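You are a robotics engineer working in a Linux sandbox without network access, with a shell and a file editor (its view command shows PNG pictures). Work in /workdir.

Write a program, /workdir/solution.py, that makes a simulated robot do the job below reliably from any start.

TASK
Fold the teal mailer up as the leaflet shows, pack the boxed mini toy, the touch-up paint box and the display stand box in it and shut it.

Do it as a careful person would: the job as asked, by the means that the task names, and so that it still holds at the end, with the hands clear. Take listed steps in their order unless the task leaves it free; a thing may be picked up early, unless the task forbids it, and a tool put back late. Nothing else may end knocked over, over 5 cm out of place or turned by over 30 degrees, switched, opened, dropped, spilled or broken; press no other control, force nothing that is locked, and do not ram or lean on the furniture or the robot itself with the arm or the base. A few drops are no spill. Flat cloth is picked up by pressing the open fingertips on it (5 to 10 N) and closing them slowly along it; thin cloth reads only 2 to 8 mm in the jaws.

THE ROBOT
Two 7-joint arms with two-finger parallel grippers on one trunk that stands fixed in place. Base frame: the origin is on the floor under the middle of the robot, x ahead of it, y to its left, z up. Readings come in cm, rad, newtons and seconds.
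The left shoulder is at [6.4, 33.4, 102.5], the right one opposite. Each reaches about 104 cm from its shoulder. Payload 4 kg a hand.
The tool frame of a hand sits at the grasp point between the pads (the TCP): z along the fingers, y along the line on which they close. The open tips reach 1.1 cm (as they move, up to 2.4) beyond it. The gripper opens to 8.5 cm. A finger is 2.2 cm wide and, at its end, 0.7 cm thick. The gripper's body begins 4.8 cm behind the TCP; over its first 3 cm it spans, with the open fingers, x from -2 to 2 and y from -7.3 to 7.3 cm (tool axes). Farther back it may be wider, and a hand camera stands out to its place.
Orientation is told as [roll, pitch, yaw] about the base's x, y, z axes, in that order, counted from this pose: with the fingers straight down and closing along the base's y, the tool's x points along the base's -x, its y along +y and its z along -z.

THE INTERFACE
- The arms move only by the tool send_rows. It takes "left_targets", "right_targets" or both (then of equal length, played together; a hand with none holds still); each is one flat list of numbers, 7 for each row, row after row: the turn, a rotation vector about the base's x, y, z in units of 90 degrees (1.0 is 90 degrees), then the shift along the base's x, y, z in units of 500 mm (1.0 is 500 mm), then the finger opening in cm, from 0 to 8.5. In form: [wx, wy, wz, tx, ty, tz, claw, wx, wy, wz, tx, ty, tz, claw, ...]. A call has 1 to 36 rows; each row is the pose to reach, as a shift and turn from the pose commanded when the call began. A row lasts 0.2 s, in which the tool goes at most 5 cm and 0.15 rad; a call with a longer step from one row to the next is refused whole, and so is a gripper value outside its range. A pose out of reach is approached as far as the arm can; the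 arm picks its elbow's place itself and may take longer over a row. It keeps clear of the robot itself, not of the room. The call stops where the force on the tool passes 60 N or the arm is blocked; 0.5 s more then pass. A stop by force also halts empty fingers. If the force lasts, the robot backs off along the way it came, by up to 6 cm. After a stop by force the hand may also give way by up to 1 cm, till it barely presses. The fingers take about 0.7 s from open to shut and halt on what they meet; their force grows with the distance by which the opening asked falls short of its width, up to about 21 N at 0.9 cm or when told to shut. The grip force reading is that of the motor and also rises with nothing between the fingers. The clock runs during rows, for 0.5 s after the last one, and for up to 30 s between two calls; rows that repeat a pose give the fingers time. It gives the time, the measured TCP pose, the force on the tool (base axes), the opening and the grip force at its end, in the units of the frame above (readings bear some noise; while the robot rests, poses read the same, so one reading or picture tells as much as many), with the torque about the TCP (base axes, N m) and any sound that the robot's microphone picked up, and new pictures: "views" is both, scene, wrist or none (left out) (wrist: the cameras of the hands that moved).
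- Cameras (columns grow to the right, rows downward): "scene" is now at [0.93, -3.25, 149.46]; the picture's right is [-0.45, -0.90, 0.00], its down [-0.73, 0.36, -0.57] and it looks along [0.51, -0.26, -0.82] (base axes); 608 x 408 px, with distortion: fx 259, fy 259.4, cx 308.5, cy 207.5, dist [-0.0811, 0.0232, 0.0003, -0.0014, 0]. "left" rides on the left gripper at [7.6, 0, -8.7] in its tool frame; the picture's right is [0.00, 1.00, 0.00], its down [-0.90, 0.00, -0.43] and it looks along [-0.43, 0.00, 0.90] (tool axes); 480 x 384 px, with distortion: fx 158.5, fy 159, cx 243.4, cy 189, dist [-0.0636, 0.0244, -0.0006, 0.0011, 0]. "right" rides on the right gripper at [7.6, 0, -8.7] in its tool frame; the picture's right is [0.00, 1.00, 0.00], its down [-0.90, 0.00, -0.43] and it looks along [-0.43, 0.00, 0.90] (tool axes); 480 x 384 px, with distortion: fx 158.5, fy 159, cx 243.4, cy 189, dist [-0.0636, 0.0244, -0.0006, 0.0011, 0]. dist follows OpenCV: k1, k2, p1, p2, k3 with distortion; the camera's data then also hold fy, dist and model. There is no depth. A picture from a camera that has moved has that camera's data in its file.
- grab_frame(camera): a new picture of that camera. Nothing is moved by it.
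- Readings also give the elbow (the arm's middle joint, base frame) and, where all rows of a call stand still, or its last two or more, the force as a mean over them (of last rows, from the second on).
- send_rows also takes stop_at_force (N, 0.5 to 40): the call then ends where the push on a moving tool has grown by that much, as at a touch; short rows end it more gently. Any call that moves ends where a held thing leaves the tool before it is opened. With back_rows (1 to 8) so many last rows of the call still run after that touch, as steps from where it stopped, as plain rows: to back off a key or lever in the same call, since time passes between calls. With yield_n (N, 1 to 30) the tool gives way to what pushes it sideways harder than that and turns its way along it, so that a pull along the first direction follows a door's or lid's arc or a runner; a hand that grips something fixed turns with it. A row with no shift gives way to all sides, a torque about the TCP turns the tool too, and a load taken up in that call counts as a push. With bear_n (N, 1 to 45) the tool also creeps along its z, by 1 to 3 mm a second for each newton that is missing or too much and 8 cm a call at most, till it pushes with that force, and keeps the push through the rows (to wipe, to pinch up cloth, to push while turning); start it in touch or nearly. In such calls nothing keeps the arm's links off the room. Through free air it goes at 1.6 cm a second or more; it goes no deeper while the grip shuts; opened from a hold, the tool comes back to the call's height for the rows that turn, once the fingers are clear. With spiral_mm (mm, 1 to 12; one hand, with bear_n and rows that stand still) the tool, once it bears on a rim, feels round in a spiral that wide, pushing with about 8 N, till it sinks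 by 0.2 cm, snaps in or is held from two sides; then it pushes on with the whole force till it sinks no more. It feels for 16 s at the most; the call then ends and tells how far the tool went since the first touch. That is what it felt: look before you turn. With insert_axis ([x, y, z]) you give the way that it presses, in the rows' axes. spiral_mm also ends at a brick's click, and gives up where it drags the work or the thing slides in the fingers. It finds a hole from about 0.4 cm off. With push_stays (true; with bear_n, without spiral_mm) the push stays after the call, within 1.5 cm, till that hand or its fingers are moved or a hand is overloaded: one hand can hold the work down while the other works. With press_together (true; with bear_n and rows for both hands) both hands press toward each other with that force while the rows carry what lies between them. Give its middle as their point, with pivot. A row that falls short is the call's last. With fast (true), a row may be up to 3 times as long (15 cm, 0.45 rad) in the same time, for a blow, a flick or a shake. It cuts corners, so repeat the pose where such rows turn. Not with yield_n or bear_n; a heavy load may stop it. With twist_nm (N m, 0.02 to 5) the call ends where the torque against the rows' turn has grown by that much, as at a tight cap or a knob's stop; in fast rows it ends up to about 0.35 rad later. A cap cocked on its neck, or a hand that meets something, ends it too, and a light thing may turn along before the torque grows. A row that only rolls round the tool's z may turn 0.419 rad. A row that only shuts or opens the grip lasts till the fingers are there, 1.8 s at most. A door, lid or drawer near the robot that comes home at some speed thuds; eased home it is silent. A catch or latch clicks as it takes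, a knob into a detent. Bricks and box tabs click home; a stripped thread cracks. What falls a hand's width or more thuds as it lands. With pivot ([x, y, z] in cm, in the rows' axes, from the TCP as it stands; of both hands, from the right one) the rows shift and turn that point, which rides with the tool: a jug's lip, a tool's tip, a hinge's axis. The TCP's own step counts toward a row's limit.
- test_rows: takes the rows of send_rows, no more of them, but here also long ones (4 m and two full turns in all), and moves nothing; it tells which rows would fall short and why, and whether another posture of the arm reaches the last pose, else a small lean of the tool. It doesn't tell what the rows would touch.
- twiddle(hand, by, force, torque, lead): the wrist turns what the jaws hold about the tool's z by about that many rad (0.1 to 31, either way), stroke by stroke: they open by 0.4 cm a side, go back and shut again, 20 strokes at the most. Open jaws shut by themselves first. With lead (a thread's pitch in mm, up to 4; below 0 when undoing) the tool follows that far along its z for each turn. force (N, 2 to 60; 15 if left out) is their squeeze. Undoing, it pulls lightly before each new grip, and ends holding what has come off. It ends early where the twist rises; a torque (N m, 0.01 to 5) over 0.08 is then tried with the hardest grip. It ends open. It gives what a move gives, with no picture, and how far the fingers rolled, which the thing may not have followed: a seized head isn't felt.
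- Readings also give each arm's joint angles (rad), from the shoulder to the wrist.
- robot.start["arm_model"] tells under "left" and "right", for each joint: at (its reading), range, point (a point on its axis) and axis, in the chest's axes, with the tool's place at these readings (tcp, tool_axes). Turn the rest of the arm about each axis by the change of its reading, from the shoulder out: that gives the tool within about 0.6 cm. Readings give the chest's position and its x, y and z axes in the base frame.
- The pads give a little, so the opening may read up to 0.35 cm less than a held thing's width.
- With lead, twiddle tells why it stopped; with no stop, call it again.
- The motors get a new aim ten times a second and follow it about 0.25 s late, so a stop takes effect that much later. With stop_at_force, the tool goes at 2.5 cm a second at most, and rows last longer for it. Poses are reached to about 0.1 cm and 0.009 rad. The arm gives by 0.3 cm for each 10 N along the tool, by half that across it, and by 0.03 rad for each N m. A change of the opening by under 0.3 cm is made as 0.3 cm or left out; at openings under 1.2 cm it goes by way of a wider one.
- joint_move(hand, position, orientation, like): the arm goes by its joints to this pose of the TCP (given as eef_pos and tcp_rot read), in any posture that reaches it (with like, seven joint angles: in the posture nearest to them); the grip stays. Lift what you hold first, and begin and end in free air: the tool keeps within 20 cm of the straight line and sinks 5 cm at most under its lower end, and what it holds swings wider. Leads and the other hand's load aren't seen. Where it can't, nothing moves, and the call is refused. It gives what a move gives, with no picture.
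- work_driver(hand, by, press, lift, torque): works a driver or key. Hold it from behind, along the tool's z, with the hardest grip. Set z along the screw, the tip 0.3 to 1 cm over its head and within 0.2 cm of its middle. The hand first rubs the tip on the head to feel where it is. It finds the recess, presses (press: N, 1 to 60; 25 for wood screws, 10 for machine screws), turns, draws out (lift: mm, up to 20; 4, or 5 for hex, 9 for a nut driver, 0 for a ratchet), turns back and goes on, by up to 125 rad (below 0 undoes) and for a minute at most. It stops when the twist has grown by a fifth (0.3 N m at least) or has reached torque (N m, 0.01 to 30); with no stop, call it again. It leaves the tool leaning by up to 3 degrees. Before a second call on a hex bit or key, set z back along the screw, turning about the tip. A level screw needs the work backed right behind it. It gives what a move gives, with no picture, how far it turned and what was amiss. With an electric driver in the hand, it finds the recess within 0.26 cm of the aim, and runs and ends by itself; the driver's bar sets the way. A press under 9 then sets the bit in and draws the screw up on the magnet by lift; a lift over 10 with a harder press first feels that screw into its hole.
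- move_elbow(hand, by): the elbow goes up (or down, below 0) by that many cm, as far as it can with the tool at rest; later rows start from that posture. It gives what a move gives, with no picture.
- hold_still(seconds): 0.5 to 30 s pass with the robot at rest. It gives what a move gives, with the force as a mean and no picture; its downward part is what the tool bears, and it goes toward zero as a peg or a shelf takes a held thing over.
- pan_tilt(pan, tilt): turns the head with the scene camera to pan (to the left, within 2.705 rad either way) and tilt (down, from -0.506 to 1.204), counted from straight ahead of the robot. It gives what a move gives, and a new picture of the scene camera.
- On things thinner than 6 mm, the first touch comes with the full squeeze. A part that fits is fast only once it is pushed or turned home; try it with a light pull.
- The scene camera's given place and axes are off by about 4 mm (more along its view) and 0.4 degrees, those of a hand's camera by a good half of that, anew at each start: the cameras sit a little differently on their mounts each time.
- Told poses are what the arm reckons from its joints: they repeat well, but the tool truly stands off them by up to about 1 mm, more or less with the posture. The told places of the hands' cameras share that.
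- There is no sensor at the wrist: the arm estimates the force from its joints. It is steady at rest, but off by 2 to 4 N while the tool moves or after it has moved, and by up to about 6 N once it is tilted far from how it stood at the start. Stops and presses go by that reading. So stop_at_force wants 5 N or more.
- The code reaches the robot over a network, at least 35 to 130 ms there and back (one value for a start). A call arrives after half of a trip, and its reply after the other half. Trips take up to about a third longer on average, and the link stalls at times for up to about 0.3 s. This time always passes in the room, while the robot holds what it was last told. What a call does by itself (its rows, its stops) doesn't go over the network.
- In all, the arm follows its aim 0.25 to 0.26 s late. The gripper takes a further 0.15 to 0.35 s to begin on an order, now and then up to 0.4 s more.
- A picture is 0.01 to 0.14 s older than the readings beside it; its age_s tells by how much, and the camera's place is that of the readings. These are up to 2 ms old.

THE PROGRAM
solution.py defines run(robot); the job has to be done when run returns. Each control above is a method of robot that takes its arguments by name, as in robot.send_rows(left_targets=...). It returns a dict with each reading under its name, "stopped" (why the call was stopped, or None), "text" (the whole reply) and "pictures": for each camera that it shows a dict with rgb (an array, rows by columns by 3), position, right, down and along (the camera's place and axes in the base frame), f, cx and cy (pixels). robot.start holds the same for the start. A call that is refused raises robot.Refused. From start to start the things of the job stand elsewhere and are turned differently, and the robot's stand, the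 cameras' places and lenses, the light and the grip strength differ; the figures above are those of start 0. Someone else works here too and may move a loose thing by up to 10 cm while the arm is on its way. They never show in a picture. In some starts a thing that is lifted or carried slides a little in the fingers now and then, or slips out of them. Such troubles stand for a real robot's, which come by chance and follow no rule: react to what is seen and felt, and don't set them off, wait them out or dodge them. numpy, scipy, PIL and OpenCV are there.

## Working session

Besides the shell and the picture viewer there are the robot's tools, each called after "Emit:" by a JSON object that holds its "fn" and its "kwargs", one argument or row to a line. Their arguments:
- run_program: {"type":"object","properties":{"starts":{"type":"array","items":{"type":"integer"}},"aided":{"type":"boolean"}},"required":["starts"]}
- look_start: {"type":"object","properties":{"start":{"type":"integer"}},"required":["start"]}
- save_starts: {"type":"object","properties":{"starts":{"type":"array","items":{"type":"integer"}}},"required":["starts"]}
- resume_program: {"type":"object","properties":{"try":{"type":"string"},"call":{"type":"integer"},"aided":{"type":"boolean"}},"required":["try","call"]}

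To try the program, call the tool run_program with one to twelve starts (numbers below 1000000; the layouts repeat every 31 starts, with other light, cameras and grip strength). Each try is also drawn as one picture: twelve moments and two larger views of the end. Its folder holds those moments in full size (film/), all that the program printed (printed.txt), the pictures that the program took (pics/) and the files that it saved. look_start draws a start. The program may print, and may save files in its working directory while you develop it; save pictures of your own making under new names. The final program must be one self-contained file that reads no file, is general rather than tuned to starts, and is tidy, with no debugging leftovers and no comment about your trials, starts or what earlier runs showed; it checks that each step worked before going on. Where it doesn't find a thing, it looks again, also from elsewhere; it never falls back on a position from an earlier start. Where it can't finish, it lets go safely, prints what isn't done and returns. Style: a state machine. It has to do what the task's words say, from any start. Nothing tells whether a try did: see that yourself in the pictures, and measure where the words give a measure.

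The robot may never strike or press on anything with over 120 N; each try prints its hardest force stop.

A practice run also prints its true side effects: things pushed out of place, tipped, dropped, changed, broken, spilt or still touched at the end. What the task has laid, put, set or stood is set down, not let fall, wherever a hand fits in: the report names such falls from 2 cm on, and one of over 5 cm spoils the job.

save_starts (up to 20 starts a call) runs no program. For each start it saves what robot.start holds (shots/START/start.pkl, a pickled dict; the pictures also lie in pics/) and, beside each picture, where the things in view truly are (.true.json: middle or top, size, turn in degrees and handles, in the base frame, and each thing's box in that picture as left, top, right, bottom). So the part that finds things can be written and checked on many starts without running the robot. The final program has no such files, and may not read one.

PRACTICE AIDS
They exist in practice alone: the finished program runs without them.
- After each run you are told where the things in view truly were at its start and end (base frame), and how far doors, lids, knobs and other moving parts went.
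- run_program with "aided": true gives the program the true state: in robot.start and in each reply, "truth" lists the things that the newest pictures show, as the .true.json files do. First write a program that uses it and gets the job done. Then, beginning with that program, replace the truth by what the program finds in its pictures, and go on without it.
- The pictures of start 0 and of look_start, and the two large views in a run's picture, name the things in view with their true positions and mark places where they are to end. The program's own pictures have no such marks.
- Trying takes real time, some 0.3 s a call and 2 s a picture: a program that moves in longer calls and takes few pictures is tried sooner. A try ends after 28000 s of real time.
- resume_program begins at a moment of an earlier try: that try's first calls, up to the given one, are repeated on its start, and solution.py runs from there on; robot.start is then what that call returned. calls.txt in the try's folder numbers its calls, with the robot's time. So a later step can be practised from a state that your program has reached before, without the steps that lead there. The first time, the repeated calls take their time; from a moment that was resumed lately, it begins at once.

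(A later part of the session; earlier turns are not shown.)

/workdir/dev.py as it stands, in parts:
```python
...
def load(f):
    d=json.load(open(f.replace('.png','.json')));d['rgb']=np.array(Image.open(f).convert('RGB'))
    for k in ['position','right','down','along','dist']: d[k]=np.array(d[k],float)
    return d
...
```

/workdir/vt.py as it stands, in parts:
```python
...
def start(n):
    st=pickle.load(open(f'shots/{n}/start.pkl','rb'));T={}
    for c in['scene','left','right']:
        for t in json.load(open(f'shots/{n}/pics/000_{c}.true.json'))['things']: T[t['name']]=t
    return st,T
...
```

```bash
cd /workdir && cat src/e_hands.py src/f_job.py | tail -n +421; cat vt.py; cat dev.py sh.py
```

```text
    def walls_place(self, start, cost):
        def room(origins, yaw):
            return np.minimum(self.planner.wall_room(origins, yaw), np.maximum(self.planner.lid_room(origins, yaw), 0) + 2.5)
        return self.planner.work_place(start, room, [(c, cost) for c in self.outlines_of_items().values()])

    def clear_the_way(self):
        """While the blank is still flat, moves the items that would be run over or be hard to reach later."""
        if len(self.items) < len(ITEMS):
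            self.find_items(self.look())
        outlines = self.outlines_of_items()
        edge = self.planner.edge_place(self.frame, outlines.values())[0]
        place = self.walls_place(edge, 1.2)

        def keep_out(points):
            return np.min([footprint_gap(way_between(self.frame, edge), FLAT_PARTS, points),
                           footprint_gap(way_between(edge, place), LOW_PARTS, points) - 1,
                           footprint_gap([place], WORK_PARTS, points)], axis=0)
        for name in sorted(self.items, key=lambda n: length(self.items[n].frame.origin)):
            later = np.vstack([self.card(place, WALLS_UP), self.item_points(name)])
            if keep_out(outlines[name]).min() < 0 or self.planner.packing_grasp(self.items[name], place, later)[0] < 0.7:
                if self.tries[self.state] < self.TRIES[self.state] and self.park(name, keep_out, place):
                    self.find_items(self.look())
                    return None
        return 'overhang'

    def overhang(self):
        """Drags the blank till its front sticks out over the table's edge."""
        place, side = self.planner.edge_place(self.frame, self.outlines_of_items().values())
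        if self.planner.short_of_edge(self.frame, side) < 0.3 and place.apart(self.frame) < 3:
            return 'back crease'
        shift = (place.origin - self.frame.origin) * 1.2
        pin = max((pin_for_drag(s) for s in SIDES), key=lambda p: self.planner.room(
            poses_of(p), [self.frame.origin, place.origin], self.frame.yaw).min())
        self.stand_by([-pin.side])
        self.pin(pin)
        pose = self.hands.sent[pin.side]
        self.hands.move({pin.side: [pose._replace(p=pose.p + shift)]}, 0.8)
        self.frame = place
        self.lift(pin.side, 4)
        self.look()
        return None

    def front_side(self):
        return max(SIDES, key=lambda s: min(self.planner.room_for(front_work, s, self.frame.origin, self.frame.yaw)[0], 3)
                   - 4 * max(0, self.planner.short_of_edge(self.frame, s)))

    def back_crease(self):
        """Breaks the back crease, so that the lid stands off the table and a finger can get under it."""
        self.loose, s = ['back'], self.front_side()
        if self.planner.short_of_edge(self.frame, s) > 1:
            return 'overhang'
        if self.angles.get('back', 0) > 17:
            return 'front wall'
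        self.pin(pin_back_wall(-s))
        self.stroke(swing_stroke(s), {})
        self.lift(-s, 8)
        self.pin(pin_base(-s)._replace(depth=0.3), 5)
        self.angles['back'] = 30
        self.lift(-s, 6)
        self.look()
        return None

    def front_wall(self):
        self.loose, s = ['front', 'back'], self.front_side()
        if self.angles.get('front', 0) > 66:
            return 'work place'
        if self.angles.get('front', 0) < 25 and self.planner.short_of_edge(self.frame, s) > 1:
            return 'overhang'
        self.pin(pin_base(-s))
        self.stroke(front_stroke(s), {'front': 78}, 1.0)
        self.lift(-s, 9)
        self.look()
        return None

    def work_place(self):
        """Turns the blank so that each hand can work on its own side."""
        place, frame = self.walls_place(self.frame, 6), self.frame
        now, best = (self.planner.wall_room(f.origin, f.yaw)[0] for f in (frame, place))
        if now > min(best, 3) - 1:
            return 'back wall'
        self.carry_mailer(place)
        return None

    def back_wall(self):
        self.loose, s = ['back', 'front'], self.planner.best_side(back_work, self.frame)
        if self.angles['back'] > (82 if self.tries[self.state] < 4 else 76):
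            return 'ears'
        self.pin(pin_side(-s))
        self.stroke(back_stroke(s, self.angles['back'], 153 + 4 * self.tries[self.state]), {'back': 87}, 1.8)
        self.lift(-s, 5)
        self.look()
        return None

    def ears(self):
        for s in SIDES:
            walls = [wall for wall in ('back', 'front') if self.angles.get((wall + ' ear', s), 0) < 62]
            if walls:
                self.loose = [(wall + ' ear', s) for wall in walls] + ['back', 'front']
                self.pin(pin_side(-s))
                for wall in walls:
                    self.stroke(ear_stroke(s, wall), {(wall + ' ear', s): 85})
                self.lift(-s, 5)
                self.look()
                return None
        return 'side walls'

    def side_walls(self):
        """Rolls each side's strip up and over the ears, till its tabs click into the base."""
        if len(self.locked) == 2:
            return 'pack'
        s = -self.locked[0] if self.locked else -1
        self.loose = [('outer', s), 'back', 'front']
        if not self.locked and self.angles['back'] < 86:
            self.pin(pin_side(s))
            self.stroke(nudge_stroke(-s, self.angles['back']), {})
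            self.lift(s, 5)
            self.stand_by([-s, s])
        self.stand_by([s])
        self.hold_front_wall(-s)
        under, lifting, standing, rolling = side_wall_paths(s)
        angle, pivot = (9.5, 9.4) if self.locked else (7, 22.5)
        self.approach(s, under[0], False)
        self.go(-s, [tipped(-s, angle, pivot)], 0.5)
        self.go(s, under[1:])
        self.hands.move({-s: [self.frame.place(tipped(-s, a, pivot)) for a in (angle / 2, 0)],
                         s: [self.frame.place(pose) for pose in lifting]}, 1.0)
        self.go(s, standing, 1.5)
        self.go(s, rolling, 0.9)
        self.angles.update({(part, s): 90 for part in SHUT_SIDE})
        if self.lock(s):
            self.locked.append(s)
            self.angles.update({'front': 90, 'back': 89, ('front ear', s): 90, ('back ear', s): 90})
        self.lift(s, 10)
        self.release_front_wall(-s)
        self.look()
        return None

    def lock(self, s):
        """Pinches and rocks the rolled wall, then presses on its top; tells whether its tabs clicked."""
        clicks = self.hands.clicks
        for _ in range(3):
            self.go(s, [on_side_wall(s, 0)])
            for _ in range(5):
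                if self.hands.read(s, 'gripper_width') > 1.2:
                    self.hands.wait(2.5)
            if self.hands.clicks == clicks:
                self.go(s, [on_side_wall(s, 0, rock) for rock in (16, 16, 16, 0, 0)], 0.4)
            self.hands.grip(s, 3)
            self.go(s, [raised(on_side_wall(s, 3), 6.5), over_side_wall(s, 8)], 2)
            self.go(s, [over_side_wall(s, 6.9), over_side_wall(s, 5.6)], 0.5)
            self.hands.wait(1.5)
            self.go(s, [over_side_wall(s, 8)])
            if self.hands.clicks > clicks:
                return True
            self.go(s, [raised(on_side_wall(s, 5), 6.5), on_side_wall(s, 5)], 2)
        return False

    def pack(self):
        """Sets the two low boxes in and slides them to the sides, then sets the toy between them."""
        self.loose = ['lid']
        todo = [name for name in list(ITEMS)[::-1] if name not in self.packed]
        if not todo:
            return 'lid place'
        name = todo[0]
        self.find_items(self.look())
        grasp = self.planner.packing_grasp(self.items[name], self.frame, self.scenery(name))[1]
        if not grasp:
            if not self.park(name, lambda points: footprint_gap([self.frame], ((14, -8, 10),), points), self.frame):
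                raise Trouble(f'there is no way to take the {name}')
            return None
        s, item, way = grasp.side, self.items[name], (1, -1, 0)[len(self.packed)]
        low = grasp.pose.p[2] + 2 * HALF_CARD
        self.pick(name, grasp)
        self.carry(self.frame.place(in_mailer(17 * s, low + 3, 0)._replace(p=vec(17 * s, -2, low + 3))))
        self.check_unmoved()
        width = self.hands.sent[s].w
        self.go(s, [in_mailer(x, z, width) for x, z in ((16 * s, low + 7.6), (2.2 * way, low + 7.6), (2.2 * way, low + 2.5))], 2)
        self.put_down(2 * HALF_CARD, 0.7 if way else 0.4)
        if way:
            self.go(s, [in_mailer(-1.6 * way, low + 3, 0)] * 4 + [in_mailer(-1.6 * way, 1.0, 0)])
            self.go(s, [in_mailer(2.0 * way, 1.0, 0), in_mailer(1.2 * way, 1.0, 0)], 0.5)
        self.lift(s, 10)
        self.packed.append(name)
        return None

    def lid_place(self):
        self.look()
        if self.planner.lid_room(self.frame.origin, self.frame.yaw)[0] > 1:
            return 'wings'
        place = self.planner.work_place(self.frame, self.planner.lid_room, [])
        if place.apart(self.frame) < 2.5:
            return 'wings'
        self.carry_mailer(place)
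        return None

    def wings(self):
        for s in SIDES:
            if self.angles.get(('wing', s), 0) < 72:
                self.loose = [('wing', s), 'lid']
                self.hold_front_wall(-s)
                self.stroke(wing_stroke(s), {('wing', s): 83})
                self.release_front_wall(-s)
                self.look()
                return None
        return 'flap'

    def flap(self):
        self.loose, s = ['flap', 'lid'], self.planner.best_side(flap_work, self.frame)
        if self.angles.get('flap', 0) > 38:
            return 'shut'
        self.hold_front_wall(-s)
        lid = self.angles.get('lid', 0) + self.angles['back'] - 90
        self.approach(s, flap_grip(s, lid, 0, 5, 8), False)
        self.go(s, [flap_grip(s, lid, 0, 5), flap_grip(s, 0, 0)], 2)
        if self.hands.grip(s, 0) < 0.15:
            raise Trouble('the flap is not in the fingers')
        self.go(s, flap_path(s))
        self.hands.wait(4)
        self.go(s, [flap_grip(s, -3, 75), flap_grip(s, 0, 57)])
        self.hands.grip(s, 4)
        self.go(s, [flap_grip(s, 0, 57, 4, 9)], 2)
        self.angles['flap'] = 54
        self.stand_by([s])
        self.release_front_wall(-s)
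        self.look()
        return None

    def shut(self):
        self.loose, s = ['lid', 'flap'], self.planner.best_side(tuck_work, self.frame)
        if self.angles.get('lid', 0) > 84:
            return 'done'
        self.approach(-s, on_side_top(-s, 8))
        self.go(-s, [on_side_top(-s, 5.9)], 0.5)
        lowering, entering, pressing = tuck_paths(s)
        self.approach(s, lowering[0], False)
        self.go(s, lowering[1:], 1.0)
        self.go(s, entering, 0.6)
        self.go(s, pressing[:1])
        self.go(s, pressing[1:], 0.5)
        self.hands.wait(5)
        self.angles.update({'lid': 90, 'flap': 90, ('wing', 1): 89, ('wing', -1): 89})
        self.loose = ['lid']
        self.lift(s, 14)
        self.lift(-s, 12)
        self.look()
        return None


WALLS_UP = {'front': 90, 'back': 89, **{(part, s): 90 for s in SIDES for part in ('front ear', 'back ear') + SHUT_SIDE}}


def run(robot):
    Job(robot).run()
import pickle,json,sys,time,numpy as np
np.set_printoptions(suppress=True,linewidth=200,precision=2)
for f in('a_geom','b_vision'): exec(open(f'src/{f}.py').read())
def start(n):
    st=pickle.load(open(f'shots/{n}/start.pkl','rb'));T={}
    for c in['scene','left','right']:
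        for t in json.load(open(f'shots/{n}/pics/000_{c}.true.json'))['things']: T[t['name']]=t
    return st,T
def boxes(st):
    out=[]
    for h in HAND.values():
        a=Arm(st,h);R=tool_axes(st[h+'_tcp_rot']);w=st[h+'_gripper_width'];p=vec(st[h+'_eef_pos'])+R[:,2]*tip_length(w)
        out+=[box_corners(l-.7,hh+.7)@R.T+p for l,hh in zip(*hand_boxes(w))]
        out+=[box_corners(x-5.5,x+5.5) for x in a.links(st[h+'_joint angles'])]
    return out
if __name__=='__main__':
  for n in range(31):
    st,T=start(n);t0=time.time();v=View(st['pictures']['scene'],boxes(st));f=find_blank(v);m=T['teal mailer']
    if f is None: print(n,'no blank');continue
    f=fit_mailer(mailer_matches([v],f,{},None,4,3),f,{})[0]
    tr=Frame(*m['centre'][:2],m['yaw']);o=f'{n:2d} dM %.1f %.1f %.1f'%(f.x-tr.x,f.y-tr.y,wrap(f.yaw-tr.yaw))
    v=View(st['pictures']['scene'],boxes(st),(f,tr));tb=Table(v,tr)
    o+=' T(%.0f,%.0f)%.1f %.0fx%.0f L%.0f-%.0f@%.0f'%(tb.frame.x,tb.frame.y,tb.frame.yaw,tb.width,tb.depth,tb.leaflet_low[0],tb.leaflet_high[0],tb.leaflet_low[1])
    if 'mailer leaflet' in T: c=tb.frame.from_base(T['mailer leaflet']['centre']);o+='[%.0f@%.0f]'%(c[0]-21,c[1]-7.75)
    for k in ITEMS:
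        r=find_item(v,k,lambda p:tb.inside(p)>-12 and tb.gap(p)>0);t=T.get(k)
        o+=' |'+('none' if r is None else '%.1f %.1f %.0f q%.2f/%.1f%s'%(r.frame.x-t['centre'][0],r.frame.y-t['centre'][1],wrap(2*(r.frame.yaw-t['yaw']))/2,r.quality,r.in_sight,'' if r.size==ITEMS[k] else 'TIP'))
    print(o,'%.1fs'%(time.time()-t0))
import numpy as np, cv2, json, glob, pickle
from PIL import Image
def load(f):
    d=json.load(open(f.replace('.png','.json')));d['rgb']=np.array(Image.open(f).convert('RGB'))
    for k in ['position','right','down','along','dist']: d[k]=np.array(d[k],float)
    return d
def project(p,P):
    P=np.asarray(P,float)-p['position'];z=P@p['along'];z=np.where(z<1e-3,1e-3,z)
    x=P@p['right']/z;y=P@p['down']/z;k1,k2,p1,p2,k3=p['dist'];r=x*x+y*y
    g=1+k1*r+k2*r*r+k3*r**3
    return np.stack([p['f']*(x*g+2*p1*x*y+p2*(r+2*x*x))+p['cx'],p['fy']*(y*g+p1*(r+2*y*y)+2*p2*x*y)+p['cy']],-1)
def ortho(p,c,yaw,xr,yr,z,s):
    a=np.radians(yaw);X=np.array([np.cos(a),np.sin(a),0]);Y=np.array([-np.sin(a),np.cos(a),0])
    xs=np.arange(xr[0],xr[1],1/s);ys=np.arange(yr[1],yr[0],-1/s)
    P=np.array([c[0],c[1],z])+xs[None,:,None]*X+ys[:,None,None]*Y
    uv=project(p,P).astype(np.float32)
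    return cv2.remap(p['rgb'],uv[...,0],uv[...,1],cv2.INTER_CUBIC)
def grid(im,xr,yr,s,step=2):
    im=im.copy()
    for x in range(int(xr[0]),int(xr[1])):
        if x%step==0:
            u=int(round((x-xr[0])*s));im[::4,u]=(255,0,0);cv2.putText(im,str(x),(u+2,12),0,.4,(255,255,0))
    for y in range(int(yr[0])+1,int(yr[1])):
        if y%step==0:
            v=int(round((yr[1]-y)*s));im[v,::4]=(255,0,0);cv2.putText(im,str(y),(2,v-2),0,.4,(255,255,0))
    return im
def sheet(fs,out,cols=3,scale=1):
    ims=[Image.open(f).convert('RGB') if isinstance(f,str) else Image.fromarray(f) for f in fs]
    ims=[i.resize((int(i.width*scale),int(i.height*scale)),Image.LANCZOS) for i in ims]
    w=max(i.width for i in ims);h=max(i.height for i in ims)
    W=Image.new('RGB',(w*cols,h*((len(ims)+cols-1)//cols)))
    from PIL import ImageDraw
    for k,i in enumerate(ims):
        if isinstance(fs[k],str): ImageDraw.Draw(i).text((3,3),fs[k].split('/')[-1],fill=(255,255,0))
        W.paste(i,(w*(k%cols),h*(k//cols)))
    W.save(out)
import sys,glob
from dev import *
d,pat,a,n=sys.argv[1:5];fs=sorted(glob.glob(f'runs/{d}*/pics/*_{pat}.png'))
fs=fs[-int(a):][:int(n)];print([f.split('/')[-1][:3] for f in fs])
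if pat=='scene':
    ims=[]
    for f in fs:
        p=load(f);import json
        c=[float(x) for x in sys.argv[5:7]] or [55,0];u,v=project(p,[c[0],c[1],80]).astype(int);ims.append(cv2.resize(p['rgb'][max(0,v-55):v+50,max(0,u-70):u+70],None,fx=3,fy=3,interpolation=cv2.INTER_CUBIC))
    sheet(ims,'tmp/a.png',3)
else: sheet(fs,'tmp/a.png',3,.9)
```

```bash
cd /workdir && cat ops.py; ls runs | tail -5; ls runs/035_start21; python3 - <<'E'
import json
print(json.dumps(json.load(open('shots/21/pics/000_scene.true.json')))[:2500])
E
```

```text
HAND={1:'right',-1:'left'}
def mo(s,cam,az=0,lean=0):
    return ori(cam,az,lean) if s>0 else ori(180-cam,180-az,lean)
def mv(b,h,wps,**k): return b.go(**{h:wps},**k)
def to(b,h,w,z=None,**k): return b.go(**{h:b.route(h,*w,z)},**k)
def low(R):
    return -1.1*np.sign(R[2,0]) if abs(R[2,0])>.05 else 0
def hold(b,h,x,y,R,depth=1.6,z=12,tag='hold',z0=.8):
    to(b,h,W((x,y,z0),R,0,low(R)),z)
    d=b.F.T@(SH[h]-b.o)-A(x,y,0);d=unit(d*A(1,1,0))
    mv(b,h,([W((x,y,.8),R,0,low(R))] if z0>.8 else [])+[W(A(x,y,.25-depth)+d*depth*.2,R,0,low(R))],v=.6,tag=tag)
def up(b,h,z,d=(0,0)):
    p,R=b.cur(h);mv(b,h,[(A(p[0],p[1],z),R,None)]+([(A(p[0]+d[0],p[1]+d[1],z),R,None)] if any(d) else []))
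    if np.linalg.norm(b.cmd[h][0]-A(b.s[h+'_eef_pos']))>.4: b.sync(h)
def look(b,tag,fr=True):
    for c in('scene','left','right'):
        b.note(b.r.grab_frame(camera=c))
        if 'teal mailer' in b.fresh: break
    b.show(tag)
    if fr: b.frame()
def drag(b,s,d):
    h=HAND[-s];R=mo(-s,180,0,35);hint(b,'drag')
    hold(b,h,-s*4,3.5,R,.6)
    p,_=b.cur(h);mv(b,h,[(p+A(d[0],d[1],0),R,0)],v=.8);hint(b,shift=(d[0]*.77,d[1]*.77,0));up(b,h,3);look(b,'dragged')
QF=ori(90,-90,25)
def swing(b,s):
    h=HAND[s];hint(b,'swing');hold(b,HAND[-s],-s*4,10.2,mo(-s,90,0,35),1.8,3)
    def P(a,r=17.3): return W((s*5,6.15-r*cs(a),.13+r*sn(a)),QF,0,1.1)
    to(b,h,W((s*5,-14,-2.8),QF,0,1.1),8);hint(b,moving=True)
    mv(b,h,[P(-9.5,17.6),P(-3,17.4),P(5)],v=1,tag='5',views='wrist')
    mv(b,h,[P(a,17) for a in(15,30,45,60,68)],v=2,tag='68',views='both')
    b.wait(4)
    mv(b,h,[P(a,17) for a in(60,45,30,15)]+[P(15,22)],v=3,tag='rel',views='both')
    up(b,HAND[-s],8);look(b,'swung');hint(b,moving=False,back=35)
def front(b,s):
    h=HAND[s];hint(b,'front');hold(b,HAND[-s],-s*5,3.5,mo(-s,180,0,40),1.7,8,z0=5)
    def P(r,a,x): return W((s*x,-6.15-r*cs(a)-.13*sn(a),.13+r*sn(a)-.13*cs(a)),QF,0,1.1)
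    to(b,h,W((s*5,-14,-2.8),QF,0,1.1));hint(b,moving=True)
    mv(b,h,[P(5.9,-29,5),P(5.3,-10,5),P(5.2,5,5)],v=.8,tag='5',views='wrist')
    mv(b,h,[P(5.1,20,5),P(5,45,5.5),P(5,70,6.5)],v=1,tag='70',views='wrist')
    mv(b,h,[P(5,a,7) for a in (90,115,130,143)],v=1.5,tag='143',views='wrist')
    b.wait(6)
    mv(b,h,[P(5,a,7) for a in (125,105,85,65)]+[P(9,60,7)],v=2);hint(b,moving=False,front=85);up(b,HAND[-s],12,(-s*12,0));look(b,'front done')
def back(b,s,a0=22):
    h=HAND[s];g=HAND[-s];hint(b,'back')
    hold(b,g,-s*20,0,mo(-s,110,-50,30),1.8,12)
    Q=mo(s,180,0,28);Q2=mo(s,180,25,25)
    def P(a,x=11.7,r=14): return W((s*x,6.15+r*cs(a)+.9*sn(a),r*sn(a)-.2*cs(a)),Q,0,1.1)
    def S(a,x,r): return W((s*x,6.15+r*cs(a)+.7+.13*sn(a),r*sn(a)-.13*cs(a)),Q2,0,-1.1)
    to(b,h,P(a0,17),18);hint(b,moving=True)
    mv(b,h,[P(a) for a in np.linspace(a0,118,7)],v=2.5,tag='118',views='both')
    mv(b,h,[S(128,11,13),S(136,7.5,11),S(142,5,8),S(146,4,5.5)],v=1.5,tag='slid',views='both')
    mv(b,h,[S(155,4,5.5)],v=.5);b.wait(5);look(b,'held',False);mv(b,h,[S(146,4,5.5),S(138,5,8),S(130,7.5,11),S(122,11,13)]+[P(a) for a in (110,95,80,70)]+[P(70,18)],v=2,tag='rel',views='both')
    hint(b,moving=False,back=88);look(b,'back done')
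def side_hold(b,s,z=14): hold(b,HAND[s],s*19.8,0,mo(s,110,-50,30),1.9,z)
def ears(b,s):
    h=HAND[s];n='R' if s>0 else 'L';hint(b,'ears'+n,front=80,back=85)
    for t,Q,nm in((1,mo(s,143,-30,47),'back'),(-1,mo(s,180,0,5),'front')):
        y=6.45 if t>0 else 6.7
        def P(f,r=4.2): return (A(s*(9+r*cs(f)),t*(y-r*sn(f)),2.8),Q,0)
        Q0=mo(s,150,0,47)
        if t>0: to(b,h,(A(s*17,11,3.2),Q0,0),14);w=[(A(s*12.2,11,2.9),Q0,0),(A(s*12.6,7.2,2.8),Q0,0),(P(20,4.4)[0],mo(s,147,-15,47),0)]
        else: to(b,h,P(-35,5),9);w=[P(-27,5.3),P(0,4.7),P(20,4.4)]
        hint(b,moving=True)
        mv(b,h,w+[P(f) for f in(45,70,95,115,135)],v=1.3,tag=nm+'135',views='both');b.wait(5)
        mv(b,h,[P(f) for f in(115,95,70,45)]+[P(30,7)],v=2,tag='rel',views='both');hint(b,moving=False,**{nm+'ear'+n:85})
    up(b,h,14)
def GP(a,y=-6.25,w=0,tilt=0,piv=22.5,lean=38):
    E=Ry(a*tilt);c=A(a*piv,0,0);return (c+E@(A(a*3.7,y,4.0)-c),E@mo(a,180,0,lean),w)
def grip(b,a,y0=-7.3):
    h=HAND[a];hint(b,'grip');w=GP(a,y0,4)
    to(b,h,(w[0]+A(0,0,5),w[1],4),14);mv(b,h,[w],v=2);hint(b,moving=True);mv(b,h,[GP(a,-6.6,1.5),GP(a)]);mv(b,h,[GP(a)]*3,tag='grip')
def ungrip(b,a):
    h=HAND[a];mv(b,h,[GP(a,-6.6,3)]*2);up(b,h,13)
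def roll(b,s,second=False):
    h=HAND[s];g=HAND[-s];n='R' if s>0 else 'L';hint(b,'roll'+n,moving=True)
    def F(x,z,w,l=10,t=22,y=0): return W((s*x,y,z),Ry(s*l)@ori(90,-90,t),w,0,s*(-w/2))
    def P(a,l,t,r=11.4,y=0): return F(9.3+r*cs(a)+.9*sn(a),r*sn(a)-.6*cs(a),0,l,t,y)
    def C(a,w=None):
        x=9+4.8*cs(a)+(.125+.7*(a<180))*sn(a);z=6.4+4.8*sn(a)-.15*cs(a)
        return F(x,z,min(6.6,max(.9,9.5-x+min(1.3,(270-a)/40))) if w is None else w)
    to(b,h,F(26,2,0,40,0),14)
    K=dict(tilt=9.5,piv=9.4) if second else dict(tilt=7,piv=22.5)
    mv(b,g,[GP(-s,**K)],v=1,w=.04,tag='lifted',views='both')
    mv(b,h,[F(21.3,1.8,0,40,0)],v=1.5,tag='under',views='wrist')
    b.go(**{g:[GP(-s,tilt=K['tilt']/2,piv=K['piv']),GP(-s)],h:[P(15,40,0,11.8),P(25,40,0,11.6)]},v=1,tag='25',views='both')
    mv(b,h,[P(35,40,4),P(45,40,8),P(60,33,14),P(75,22,19),P(92,10,22)],v=1.5,tag='92',views='both')
    mv(b,h,[C(a) for a in(105,120,135,150,165,180)],v=1.2,tag='180',views='both')
    mv(b,h,[C(a) for a in(195,210,225,240)],v=.8,tag='240',views='wrist')
    Q=ori(90,-90,22)
    mv(b,h,[C(255),W((s*8.98,0,2.),Q,1.5)],v=1.2,tag='265',views='both')
    mv(b,h,[W((s*8.98,0,2.),Q,0)],tag='pinch',views='both')
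    mv(b,h,[W((s*8.98,0,2),Q,3)]);up(b,h,10);hint(b,moving=False,**{'outer'+n:90,'top'+n:90,'inner'+n:90});look(b,'rolled')
def stage(b,s,c,yaw,x=4.5,cam=180):
    h=HAND[s];hint(b,'stage',moving=True);Q=mo(s,cam)
    to(b,h,(A(s*x,-7,8.5),Q,4),14);mv(b,h,[(A(s*x,-6.7,3.3),Q,4)],v=2);mv(b,h,[(A(s*x,-6.25,3.3),Q,0)]);mv(b,h,[(A(s*x,-6.25,3.3),Q,0)]*3,tag='grip')
    d=b.F.T@(A(c[0],c[1],74)-b.o);da=wrap(yaw-np.degrees(np.arctan2(b.F[1,0],b.F[0,0])))
    mv(b,h,[(d*t+Rz(da*t)@A(s*x,-6.25,3.3+.2*(t<1)),Rz(da*t)@Q,0) for t in(.01,.25,.5,.75,.99,1)],v=2,w=.08,tag='moved')
    hint(b,shift=(d[0],d[1],da));b.frame(c,yaw)
    mv(b,h,[(A(s*x,-6.6,3.3),Q,3.5)]);up(b,h,12);hint(b,moving=False)

def seat(b,s):
    h=HAND[s];Q=ori(90,-90,22);hint(b,'seat')
    P=lambda z:W((s*8.95,0,z),Q,0,low(Q))
    to(b,h,P(7.5),10);hint(b,moving=True)
    for z in(6.2,5.6): mv(b,h,[P(z)],v=.5,tag=f'seat{z}',views='wrist')
    mv(b,h,[P(10)],tag='off',views='both');hint(b,moving=False)
def wing(b,s,top=135):
    h=HAND[s];n='R' if s>0 else 'L';hint(b,'wing'+n,moving=True)
    def P(f,r=4.3): return (A(s*(8.2+r*cs(f)),6.5-r*sn(f),11.3),mo(s,150,np.interp(f,[30,60,90,115,138],[0,-10,-25,-42,-60]),55),0)
    Q=P(0)[1]
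    to(b,h,(A(s*17,9,11.3),Q,0),14)
    mv(b,h,[P(-32,4.9)]+[P(f) for f in(-10,15,40,65,90,105,120,top)],v=1.3,tag='w%d'%top,views='both');b.wait(5);look(b,'held',False)
    mv(b,h,[P(f) for f in(115,95,75,55)]+[P(50,8)],v=2,tag='rel',views='both');hint(b,moving=False,**{'wing'+n:85})
    p,R=b.cur(h);mv(b,h,[(A(s*17,-4,14),R,0)])
def LP(th,t,x=0): return A(x,6.275-t*sn(th),6.375+t*cs(th))
def FP(th,ps,r,x=0): return LP(th,11.9,x)+r*A(0,-sn(th+ps),cs(th+ps))
def flap(b,s,top=95):
    h=HAND[s];hint(b,'flap',moving=True);Q=mo(s,180,0,30)
    def P(th,ps,w,r=2.6): return (FP(th,ps,r,s*3.5),Rx(th+ps)@Q,w)
    to(b,h,P(0,0,5,8),27);mv(b,h,[P(0,0,5)],v=2,tag='over',views='wrist');mv(b,h,[P(0,0,0)]);mv(b,h,[P(0,0,0)]*3,tag='clamp',views='both')
    mv(b,h,[P(-a/12,a,0) for a in np.linspace(0,top,7)[1:]],v=2,w=.1,tag='folded',views='both');b.wait(4)
    mv(b,h,[P(-3,top-20,0),P(0,top-38,0)],w=.1,tag='back',views='both');mv(b,h,[P(0,top-38,4)]);mv(b,h,[P(0,top-38,4,9)],tag='off',views='both')

def toppress(b,a,y=-2):
    h=HAND[a];Q=mo(a,90,0,40);hint(b,'toppress')
    P=lambda z:W((a*9.15,y,z),Q,3,0,np.sign(Q[2,1])*1.5)
    to(b,h,P(8),12);hint(b,moving=True);mv(b,h,[P(5.9)],v=.5,tag='top',views='wrist')
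def TK(s,th,ps,r=3.2,lean=0,w=None):
    f=FP(th,ps,r)+.125*A(0,cs(th+ps),sn(th+ps))
    u=A(0,cs(lean),sn(lean));n=A(0,cs(th),sn(th))
    if w is None: w=max(((LP(th,0)-f)@n+.125)/(u@n),0)
    return (f+u*w/2+A(s*3,0,0),Rx(lean)@mo(s,180,0,0),w)
def tuck(b,s):
    h=HAND[s];hint(b,'tuck',moving=True)
    w=TK(s,0,45,3.4,w=6);to(b,h,(w[0]+A(0,0,3),w[1],w[2]),26)
    mv(b,h,[TK(s,0,55,3.4,w=6),TK(s,0,80,3.4,w=5),TK(s,0,100,3.3,w=4)],v=1,tag='100',views='both')
    mv(b,h,[TK(s,t,110) for t in(5,15,25,35)],v=1.2,tag='35',views='both')
    mv(b,h,[TK(s,45,110),TK(s,55,110,lean=3),TK(s,62,110,lean=9)],v=1,tag='62',views='both')
    mv(b,h,[TK(s,67,108,lean=13),TK(s,71,106,lean=16)],v=.6,tag='71',views='both')
    Q=TK(s,71,106,lean=16)[1];w=TK(s,71,106,lean=16);t=(w[0]+A(0,cs(16),sn(16))*w[2]/2-LP(71,0))[1]/-sn(71)
    def P(th,t,l=10): return (LP(th,t,s*3)+.125*A(0,cs(th),sn(th))-A(0,cs(l),sn(l))*4,Rx(l)@mo(s,180,0,0),8)
    print('t',t)
    mv(b,h,[P(72,t)],tag='open',views='wrist')
    mv(b,h,[P(78,t+.5),P(84,t+1),P(90,t+1.5)],v=.5,tag='90',views='both')
    mv(b,h,[P(93,t+1.5)],v=.3,tag='93',views='both');b.wait(4)
    up(b,h,14);look(b,'shut',False)
031_start21
032_start21
033_start21
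034_start21
035_start21
calls.txt
film
film.png
pics
printed.txt
solution.py
{"time_s": 0.0, "things": [{"name": "teal mailer", "centre": [55.5, 1.6, 74.1], "size": [18.6, 12.3, 0.3], "yaw": -72.0, "tilt": 0, "foot_top_z": [74.0, 74.3], "box": [289, 215, 350, 254]}, {"name": "boxed mini toy", "centre": [82.6, 28.8, 75.3], "size": [4.2, 7.5, 2.6], "yaw": -33.0, "tilt": 0, "foot_top_z": [74.0, 76.6], "box": [247, 170, 263, 182]}, {"name": "teal mailer inside", "top": [55.9, 1.7, 74.3], "size": [14.2, 9.6], "yaw": -72.0}, {"name": "touch-up paint box", "centre": [80.9, -13.9, 74.9], "size": [3.6, 7.0, 1.8], "yaw": -131.0, "tilt": 0, "foot_top_z": [74.0, 75.8], "box": [352, 175, 370, 191]}, {"name": "display stand box", "centre": [72.6, -19.1, 74.8], "size": [3.6, 5.0, 1.6], "yaw": 2.0, "tilt": 0, "foot_top_z": [74.0, 75.6], "box": [369, 194, 383, 205]}, {"name": "teal mailer right front ear", "centre": [50.4, -12.4, 74.1], "handles": [[51.4, -14.4, 74.1]], "moves": "turns", "axis": [-0.95, -0.3, 0.0], "pivot": [49.3, -9.8, 74.1], "now": -0.0, "shut_open": [90.0, 0.0], "box": [350, 241, 370, 259]}, {"name": "teal mailer right inner wall", "centre": [61.4, -16.9, 74.1], "handles": [[62.1, -19.1, 74.1]], "moves": "turns", "axis": [-0.95, -0.3, 0.0], "pivot": [60.5, -13.9, 74.1], "now": 0.0, "shut_open": [90.0, 0.0], "box": [358, 210, 386, 239]}, {"name": "teal mailer right wall top", "centre": [60.4, -13.6, 74.1], "moves": "turns", "axis": [-0.95, -0.3, 0.0], "pivot": [60.3, -13.3, 74.1], "now": 0.0, "shut_open": [90.0, 0.0], "box": [356, 213, 370, 239]}, {"name": "teal mailer right outer wall", "centre": [59.3, -10.3, 74.1], "moves": "turns", "axis": [-0.95, -0.3, 0.0], "pivot": [58.4, -7.3, 74.1], "now": 0.0, "shut_open": [90.0, 0.0], "box": [340, 212, 368, 243]}, {"name": "teal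 mailer front wall", "centre": [46.7, -1.2, 74.1], "moves": "turns", "axis": [-0.3, 0.95, 0.0], "pivot": [49.7, -0.3, 74.1], "now": 0.0, "shut_open": [90.0, 0.0], "box": [296, 243, 356, 271]}, {"name": "teal mailer left front ear", "centre": [43.2, 10.0, 74.1], "handles": [[42.9, 12.2, 74.1]], "moves": "turns", "axis": [0.95, 0.3, 0.0], "pivot": [43.8, 7.3, 74.1], "now": -0.0, "shut_open": [90.0, 0.0], "box": [280, 255, 301, 272]}, {"name": "teal mailer left inner wall", "centre": [49.6, 20.1, 74.1], "handles": [[48.9, 22.3, 74.1]], "moves": "turns", "axis": [0.95, 0.3, 0.0], "pivot": [50.5, 17.1, 74.1], "now": 0.0, "shut_open": [90.0, 0.0], "box": [252, 228, 274, 261]}, {"name": "teal mailer right back ear", "centre": [67.8, -6.8, 74.1], "handles": [[68.1, -9.0
```

View /workdir/start0/pics/000_scene.png

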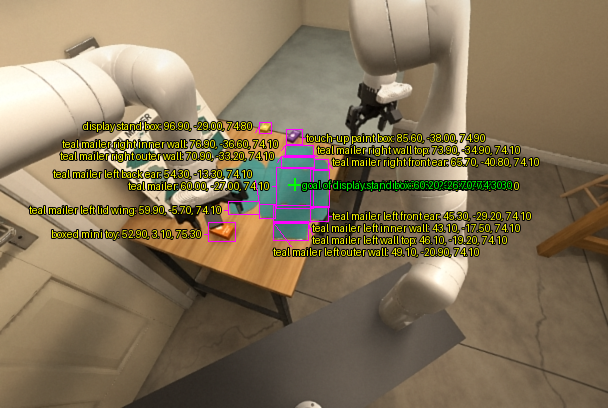

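```bash
cd /workdir && tail -12 runs/035_start21/calls.txt | cut -c1-200; ls runs/035_start21/pics | tail -5; cat armdata.py | cut -c1-300; cat mock.py | head -70; python3 - <<'E'
import json
for t in json.load(open('shots/21/pics/000_scene.true.json'))['things']: print(t['name'],end='; ')
import pickle
st=pickle.load(open('shots/21/start.pkl','rb'));print(st.keys());print(st['text'][:1500])
E
```

```text
177 409.9 s send_rows
178 412.4 s send_rows
179 413.9 s send_rows
180 415.4 s send_rows
181 417.2 s send_rows
182 418.3 s send_rows
183 422.9 s hold_still
184 424.9 s send_rows
185 425.1 s grab_frame
186 426.4 s send_rows
187 430.1 s hold_still
188 430.2 s grab_frame
226_scene.png
229_scene.json
229_scene.png
232_scene.json
232_scene.png
ARMDATA={'arm_model': {'left': {'at': [0.78365, 0.36757, -0.02042, 1.46922, 0.00785, 1.30463, 2.33769], 'range': [[-3.05433, 3.05433], [-2.19911, 2.19911], [-3.05433, 3.05433], [0.03491, 2.53073], [-3.05433, 3.05433], [-2.04204, 2.04204], [-3.05433, 3.05433]], 'point': [[6.0, 33.0, -12.84], [6.38, 3
import sys,pickle,json,numpy as np
src=open('solution.py').read();G={};exec(src,G);exec(open('geo.py').read(),G)
globals().update({k:G[k] for k in 'A Rot rot rpy Arm tip hand_dist hand_points card_clear Rz'.split()})
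def seg(a,b,n=10): return a+(b-a)*np.linspace(0,1,n)[:,None]
class Mock:
    class Refused(Exception): pass
    def __init__(s,n):
        st=pickle.load(open(f'shots/{n}/start.pkl','rb'));T={}
        for c in ['scene','left','right']:
            for t in json.load(open(f'shots/{n}/pics/000_{c}.true.json'))['things']: T[t['name']]=t
        s.T=T;st['truth']=list(T.values());s.start=st;s.s=dict(st);s.arm={h:Arm(st,h) for h in('left','right')};s.n=0;s.ang={};s.name=''
        s.cmd={h:(A(st[h+'_eef_pos']),rot(st[h+'_tcp_rot'])) for h in s.arm}
    def place(s,c,yaw): s.T['teal mailer']['centre']=list(c);s.T['teal mailer']['yaw']=yaw
    def set(s,h,p,R,q0):
        q,e=s.arm[h].ik(p,R,q0);s.cmd[h]=(p,R)
        w=[]
        if e>5e-3: w.append(f'err {e:.3f}')
        if np.abs(q-q0).max()>3: w.append('wrap')
        if np.abs(q[[0,2,4,6]]).max()>3.0: w.append('lim')
        s.s[h+'_joint angles']=list(q.round(3));s.s[h+'_eef_pos']=list(p);s.s[h+'_tcp_rot']=list(rpy(R));return w,q
    def hand(s,h):
        p,R=s.cmd[h];w=s.s[h+'_gripper_width'];return p+R[:,2]*tip(min(w,8.5)),R,w
    def links(s,h):
        P=s.arm[h].fk(A(s.s[h+'_joint angles']))[2];return np.vstack([seg(P[1],P[3]),seg(P[3],P[5])])
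    def gap(s):
        l,r=s.hand('left'),s.hand('right');a,b=s.links('left'),s.links('right')
        nm,d=hand_dist(*l,hand_points(*r))
        return min((d.min(),'hands '+nm[d.argmin()]),(hand_dist(*l,b)[1].min()-5.5,'lhand-rarm'),(hand_dist(*r,a)[1].min()-5.5,'rhand-larm'),(np.linalg.norm(a[:,None]-b,axis=2).min()-11,'arms'))
    def send_rows(s,**k):
        s.n+=1;c0=dict(s.cmd);told=set();g=(9,);cc=(9,)
        rows={h:A(k[h+'_targets']).reshape(-1,7) for h in s.arm if k.get(h+'_targets') is not None}
        m=s.T['teal mailer'];F=Rz(m['yaw']);o=A(m['centre'][0],m['centre'][1],74)
        for i in range(len(next(iter(rows.values())))):
            for h,r in rows.items():
                p,R=c0[h];x=r[i]
                w,q=s.set(h,p+x[3:6]*50,Rot.from_rotvec(x[:3]*np.pi/2).as_matrix()@R,A(s.s[h+'_joint angles']));s.s[h+'_gripper_width']=x[6]
                if w and h not in told: print('MOCK',s.name,'call',s.n,h,'row',i,w,q.round(2));told.add(h)
                if s.ang is not None and not s.moving:
                    p,R,w=s.hand(h);cc=min(cc,card_clear(F.T@(p-o),F.T@R,w,s.ang)+(h,i))
            g=min(g,s.gap()+(i,))
        if g[0]<1.5: print('MOCK',s.name,'call',s.n,'gap %.1f'%g[0],g[1:])
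        if cc[0]<.3 and cc[2]!='table': print('MOCK',s.name,'call',s.n,'card %.1f'%cc[0],cc[1:])
        return dict(s.s)
    moving=False
    def joint_move(s,hand,position,orientation,like=None):
        s.n+=1;w,q=s.set(hand,A(position),rot(orientation),A(like if like else s.s[hand+'_joint angles']))
        if w: print('MOCK jm',hand,w,q.round(2))
        return dict(s.s)
    def __getattr__(s,n): return lambda **k: dict(s.s)
G['Bot'].show=lambda s,t:None
G['MOCK']=True
G['run'](Mock(int(sys.argv[1])))
teal mailer; boxed mini toy; teal mailer inside; touch-up paint box; display stand box; teal mailer right front ear; teal mailer right inner wall; teal mailer right wall top; teal mailer right outer wall; teal mailer front wall; teal mailer left front ear; teal mailer left inner wall; teal mailer right back ear; teal mailer left wall top; teal mailer left outer wall; teal mailer left back ear; dict_keys(['stopped', 'text', 'time_s', 'left_eef_pos', 'left_tcp_rot', 'left_contact_force', 'left_moment', 'left_gripper_width', 'left_gripper_force', 'left_joint angles', 'left_elbow', 'right_eef_pos', 'right_tcp_rot', 'right_contact_force', 'right_moment', 'right_gripper_width', 'right_gripper_force', 'right_joint angles', 'right_elbow', 'chest position', 'chest axes', 'head pan, tilt', 'pictures', 'arm_model'])
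time_s: 0.0
left_eef_pos: [42.79, 16.67, 107.9]
left_tcp_rot: [0.002, 0.0, -0.002]
left_contact_force: [0.0, 0.0, 0.0]
left_moment: [0.0, 0.0, 0.0]
left_gripper_width: 8.53
left_gripper_force: 0.0
left_joint angles: [-0.01, 0.269, -0.567, 1.484, 0.145, 1.433, 2.583]
left_elbow: [16.82, 33.8, 143.1]
right_eef_pos: [49.08, -23.35, 98.17]
right_tcp_rot: [0.0, -0.002, 0.0]
right_contact_force: [0.0, 0.0, 0.0]
right_moment: [0.0, 0.0, 0.0]
right_gripper_width: 8.53
right_gripper_force: 0.0
right_joint angles: [-0.41, 0.564, -1.0, 1.587, 0.492, 1.262, 2.47]
right_elbow: [25.89, -42.51, 138.31]
chest position: [0.0, 0.01, 102.49]
chest axes: [[1.0, 0.0004, 0.0], [-0.0004, 1.0, 0.0], [0.0, 0.0, 1.0]]
head pan, tilt: [0.077, 0.866]
```

```bash
cd /workdir && grep -h -i "stop" runs/*/printed.txt | cut -c1-260 | sed 's/[0-9.-]\+/N/g' | sort | uniq -c | sort -rn | head -20; grep -h -i "heard" runs/*/printed.txt | cut -c1-200 | head -5; python3 vt.py
```

```text
      1 stopped in row N (right hand): the force on the tool changed by as much as was asked; the commanded pose now lies on the row's line, as far along as the tool got
      1    stopped stopped in row N (right hand): the force on the tool passed its limit at N N (the readings are from after the stop) (hand on the other arm); the commanded pose is now the measured one
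      1    stopped stopped in row N (right hand): the force on the tool changed by as much as was asked; the commanded pose now lies on the row's line, as far along as the tool got
      1    stopped stopped in row N (left hand): the force on the tool passed its limit at N N (the readings are from after the stop); the commanded pose is now the measured one
      1    stopped stopped in row N (left hand): the force on the tool changed by as much as was asked; the commanded pose now lies on the row's line, as far along as the tool got
      1     stopped in row N (left hand): the held thing left the tool; the commanded pose is now the measured one
      1     r=sNrNjoint_move(**a);sNnote(r);sNcmd[h]=(p,Q);print('   jm',h,r[h+'_joint angles'],r['stopped'])
      1     bNgo(right=[((N,N,N),Rr,N)],v=N,stop_at_force=N,tag='table')
   !! ["left joints allow a turn about the tool's z of: [4.712, -3.491]", 'heard: click, click']
   !! ['heard: click, click']
 0 dM -0.2 0.3 -0.3 T(23,-9)-44.5 66x65 L8-58@45 |-0.1 0.3 2 q0.98/0.8 |0.5 -0.2 -0 q0.92/1.0 |0.2 0.0 -16 q0.95/1.0 1.1s
 1 dM 0.3 0.3 0.3 T(23,13)-45.5 66x63 L8-58@49 |0.2 0.1 3 q0.96/1.0 |0.6 -0.3 -1 q0.97/1.0 |0.7 -0.6 4 q0.96/1.0 0.9s
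 2 dM 0.2 -0.3 0.1 T(23,5)-45.5 65x64 L8-58@49 |0.1 -0.1 -2 q0.96/1.0 |-1.0 -0.5 -1 q0.99/0.7 |0.0 -0.4 -5 q0.94/1.0 0.8s
 3 dM 0.4 -0.4 -0.4 T(23,5)-44.5 67x65 L9-59@50[13@48] |-0.4 0.1 0 q0.98/1.0 |0.8 0.2 1 q0.94/1.0 |1.0 -0.2 4 q0.97/1.0 0.7s
 4 dM -0.0 0.3 0.5 T(23,-2)-45.5 65x64 L8-58@49 |0.2 -0.0 -1 q0.97/1.0 |-0.1 -0.3 2 q0.89/1.0 |-0.3 -0.2 -1 q0.96/1.0 0.7s
 5 dM 0.1 -0.1 0.6 T(23,-2)-45.0 66x64 L8-58@45 |0.1 0.1 -2 q0.97/1.0 |0.3 -0.3 -0 q0.92/1.0 |-0.4 0.0 -38 q0.95/1.0 0.6s
 6 dM 0.5 0.5 0.5 T(27,-6)-45.0 66x65 L8-58@50 |-0.3 0.2 -2 q0.94/1.0 |0.3 -0.4 -7 q0.87/1.0 |0.5 -0.3 2 q0.93/1.0 0.6s
 7 dM 1.0 1.0 0.5 T(27,2)-45.5 66x64 L8-58@49 |0.1 0.0 -2 q0.97/1.0 |2.4 0.2 -90 q1.00/0.4 |0.8 -0.2 3 q0.94/1.0 0.7s
 8 dM -0.1 -0.2 -0.3 T(20,9)-45.0 66x62 L8-58@49 |-0.1 0.1 -2 q0.96/1.0 |0.2 0.1 -2 q0.92/1.0 |0.2 0.0 4 q0.96/1.0 0.6s
 9 dM 0.6 -0.6 0.2 T(20,9)-45.0 66x63 L8-58@49[12@48] |-0.1 0.1 1 q0.96/1.0 |0.3 -0.3 2 q0.99/1.0 |0.5 -0.5 4 q0.97/1.0 0.7s
10 dM 0.3 0.4 -0.2 T(40,38)-89.5 67x64 L8-58@49 |0.3 0.4 2 q0.98/1.0 |0.3 -0.3 -1 q0.97/1.0 |1.0 -0.6 0 q1.00/0.9 0.8s
11 dM 0.5 -0.8 0.3 T(31,-7)-90.5 66x63 L8-58@49 |0.1 0.1 -2 q0.98/1.0 |0.3 -0.5 -2 q0.95/1.0 |0.3 -0.7 -5 q0.97/1.0 0.7s
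12 dM -0.5 -0.6 0.3 T(25,-12)-90.5 67x63 L8-58@49 |0.2 0.0 0 q0.98/1.0 |0.2 -0.5 -4 q0.96/0.9 |0.0 -1.2 -2 q0.97/0.9 0.7s
13 dM 0.2 1.0 0.3 T(20,9)-45.0 66x63 L8-58@44[9@49] |0.2 0.3 -2 q0.98/1.0 |0.1 -0.1 -1 q0.94/1.0 |0.2 0.0 -4 q0.92/1.0 0.7s
14 dM 0.2 0.0 0.2 T(23,-2)-45.0 66x64 L8-58@45 |0.2 0.0 -1 q0.97/1.0 |0.1 -0.2 -2 q0.92/1.0 |0.3 -0.3 -3 q0.97/1.0 0.8s
15 dM 0.4 0.5 0.4 T(23,12)-45.0 66x65 L8-58@50 |0.0 0.2 -0 q0.95/1.0 |0.4 -0.4 1 q0.97/1.0 |0.4 -0.3 1 q0.97/1.0 0.9s
16 dM 0.4 0.2 -0.6 T(27,9)-45.0 66x64 L8-58@45 |-0.3 0.2 2 q0.98/1.0 |0.5 -0.0 -1 q0.98/1.0 |0.7 -0.2 -3 q0.98/1.0 0.9s
17 dM 0.2 -0.0 0.7 T(24,13)-45.5 66x64 L8-58@45 |-0.1 0.0 -4 q0.95/1.0 |0.3 -0.1 -4 q0.87/1.0 |0.6 -0.2 -5 q0.97/1.0 0.7s
18 dM 0.5 0.1 0.6 T(27,16)-45.5 66x64 L8-58@50 |-0.1 0.1 -0 q0.98/1.0 |0.3 -0.4 0 q0.95/1.0 |0.4 -0.2 -2 q0.98/1.0 0.7s
19 dM -0.3 -0.3 -0.1 T(23,15)0.0 65x59 L8-58@49[11@49] |-0.1 -0.2 1 q0.95/1.0 |0.1 0.1 -1 q0.92/1.0 |0.1 -0.0 -2 q0.97/1.0 0.8s
20 dM 0.3 -0.5 -0.4 T(40,37)-90.0 66x63 L8-58@48 |-0.2 -1.5 -61 q0.86/0.9 |-0.2 0.1 2 q0.96/1.0 |0.2 0.1 -10 q0.95/1.0 0.6s
21 dM 0.1 -0.4 -0.6 T(40,37)-89.5 66x64 L8-58@49 |-1.6 0.0 15 q1.00/0.5 |-0.1 0.2 7 q0.90/1.0 |-0.0 0.1 1 q0.97/1.0 0.6s
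22 dM 0.7 0.8 0.7 T(20,17)-45.5 67x63 L8-58@49 |-0.1 0.2 -1 q0.99/1.0 |0.1 -0.1 0 q0.92/1.0 |0.5 -0.1 3 q0.93/1.0 0.6s
23 dM 0.4 -0.3 -0.3 T(23,-2)-45.0 66x62 L8-58@44 |-0.2 -0.0 -0 q0.98/1.0 |0.2 -0.0 -0 q0.92/1.0 |0.4 -0.3 0 q0.99/1.0 0.6s
24 dM 0.1 0.9 0.7 T(27,-5)-45.5 65x64 L8-58@49 |0.3 -0.0 -2 q0.98/1.0 |0.1 -0.4 3 q0.92/1.0 |-0.4 -0.4 1 q0.95/1.0 0.5s
25 dM -0.2 0.6 -0.1 T(23,5)-45.0 65x64 L8-58@45 |-0.3 -0.2 -0 q0.98/1.0 |-0.0 0.1 4 q0.88/1.0 |0.3 0.1 -1 q0.98/1.0 0.5s
26 dM 0.4 0.2 0.1 T(23,-2)-44.5 66x75 L8-58@63 |-0.4 -0.1 -0 q0.97/1.0 |-0.4 -0.2 -4 q0.86/1.0 |-0.3 -0.0 4 q0.97/1.0 0.7s
27 dM 0.4 0.2 -0.0 T(23,12)-44.5 67x64 L8-58@50 |-0.3 0.1 0 q0.99/1.0 |0.3 0.1 -6 q0.93/1.0 |1.0 0.0 -10 q1.00/0.7 0.8s
28 dM 1.0 0.2 -0.2 T(19,9)-45.0 66x64 L8-58@45 |-0.4 0.2 -3 q0.96/1.0 |0.5 0.2 3 q0.92/1.0 |0.7 -0.0 1 q1.00/1.0 0.7s
29 dM -0.2 0.3 0.3 T(23,5)-45.0 66x64 L8-58@49 |0.1 -0.0 -0 q0.96/1.0 |0.0 -0.2 1 q0.93/1.0 |0.1 -0.1 -1 q0.97/1.0 0.8s
30 dM 0.1 0.3 -0.5 T(23,5)-44.5 66x63 L8-58@49 |-0.4 0.2 -1 q0.98/1.0 |0.3 0.1 -1 q0.94/1.0 |0.4 0.1 -2 q0.97/1.0 0.7s
```

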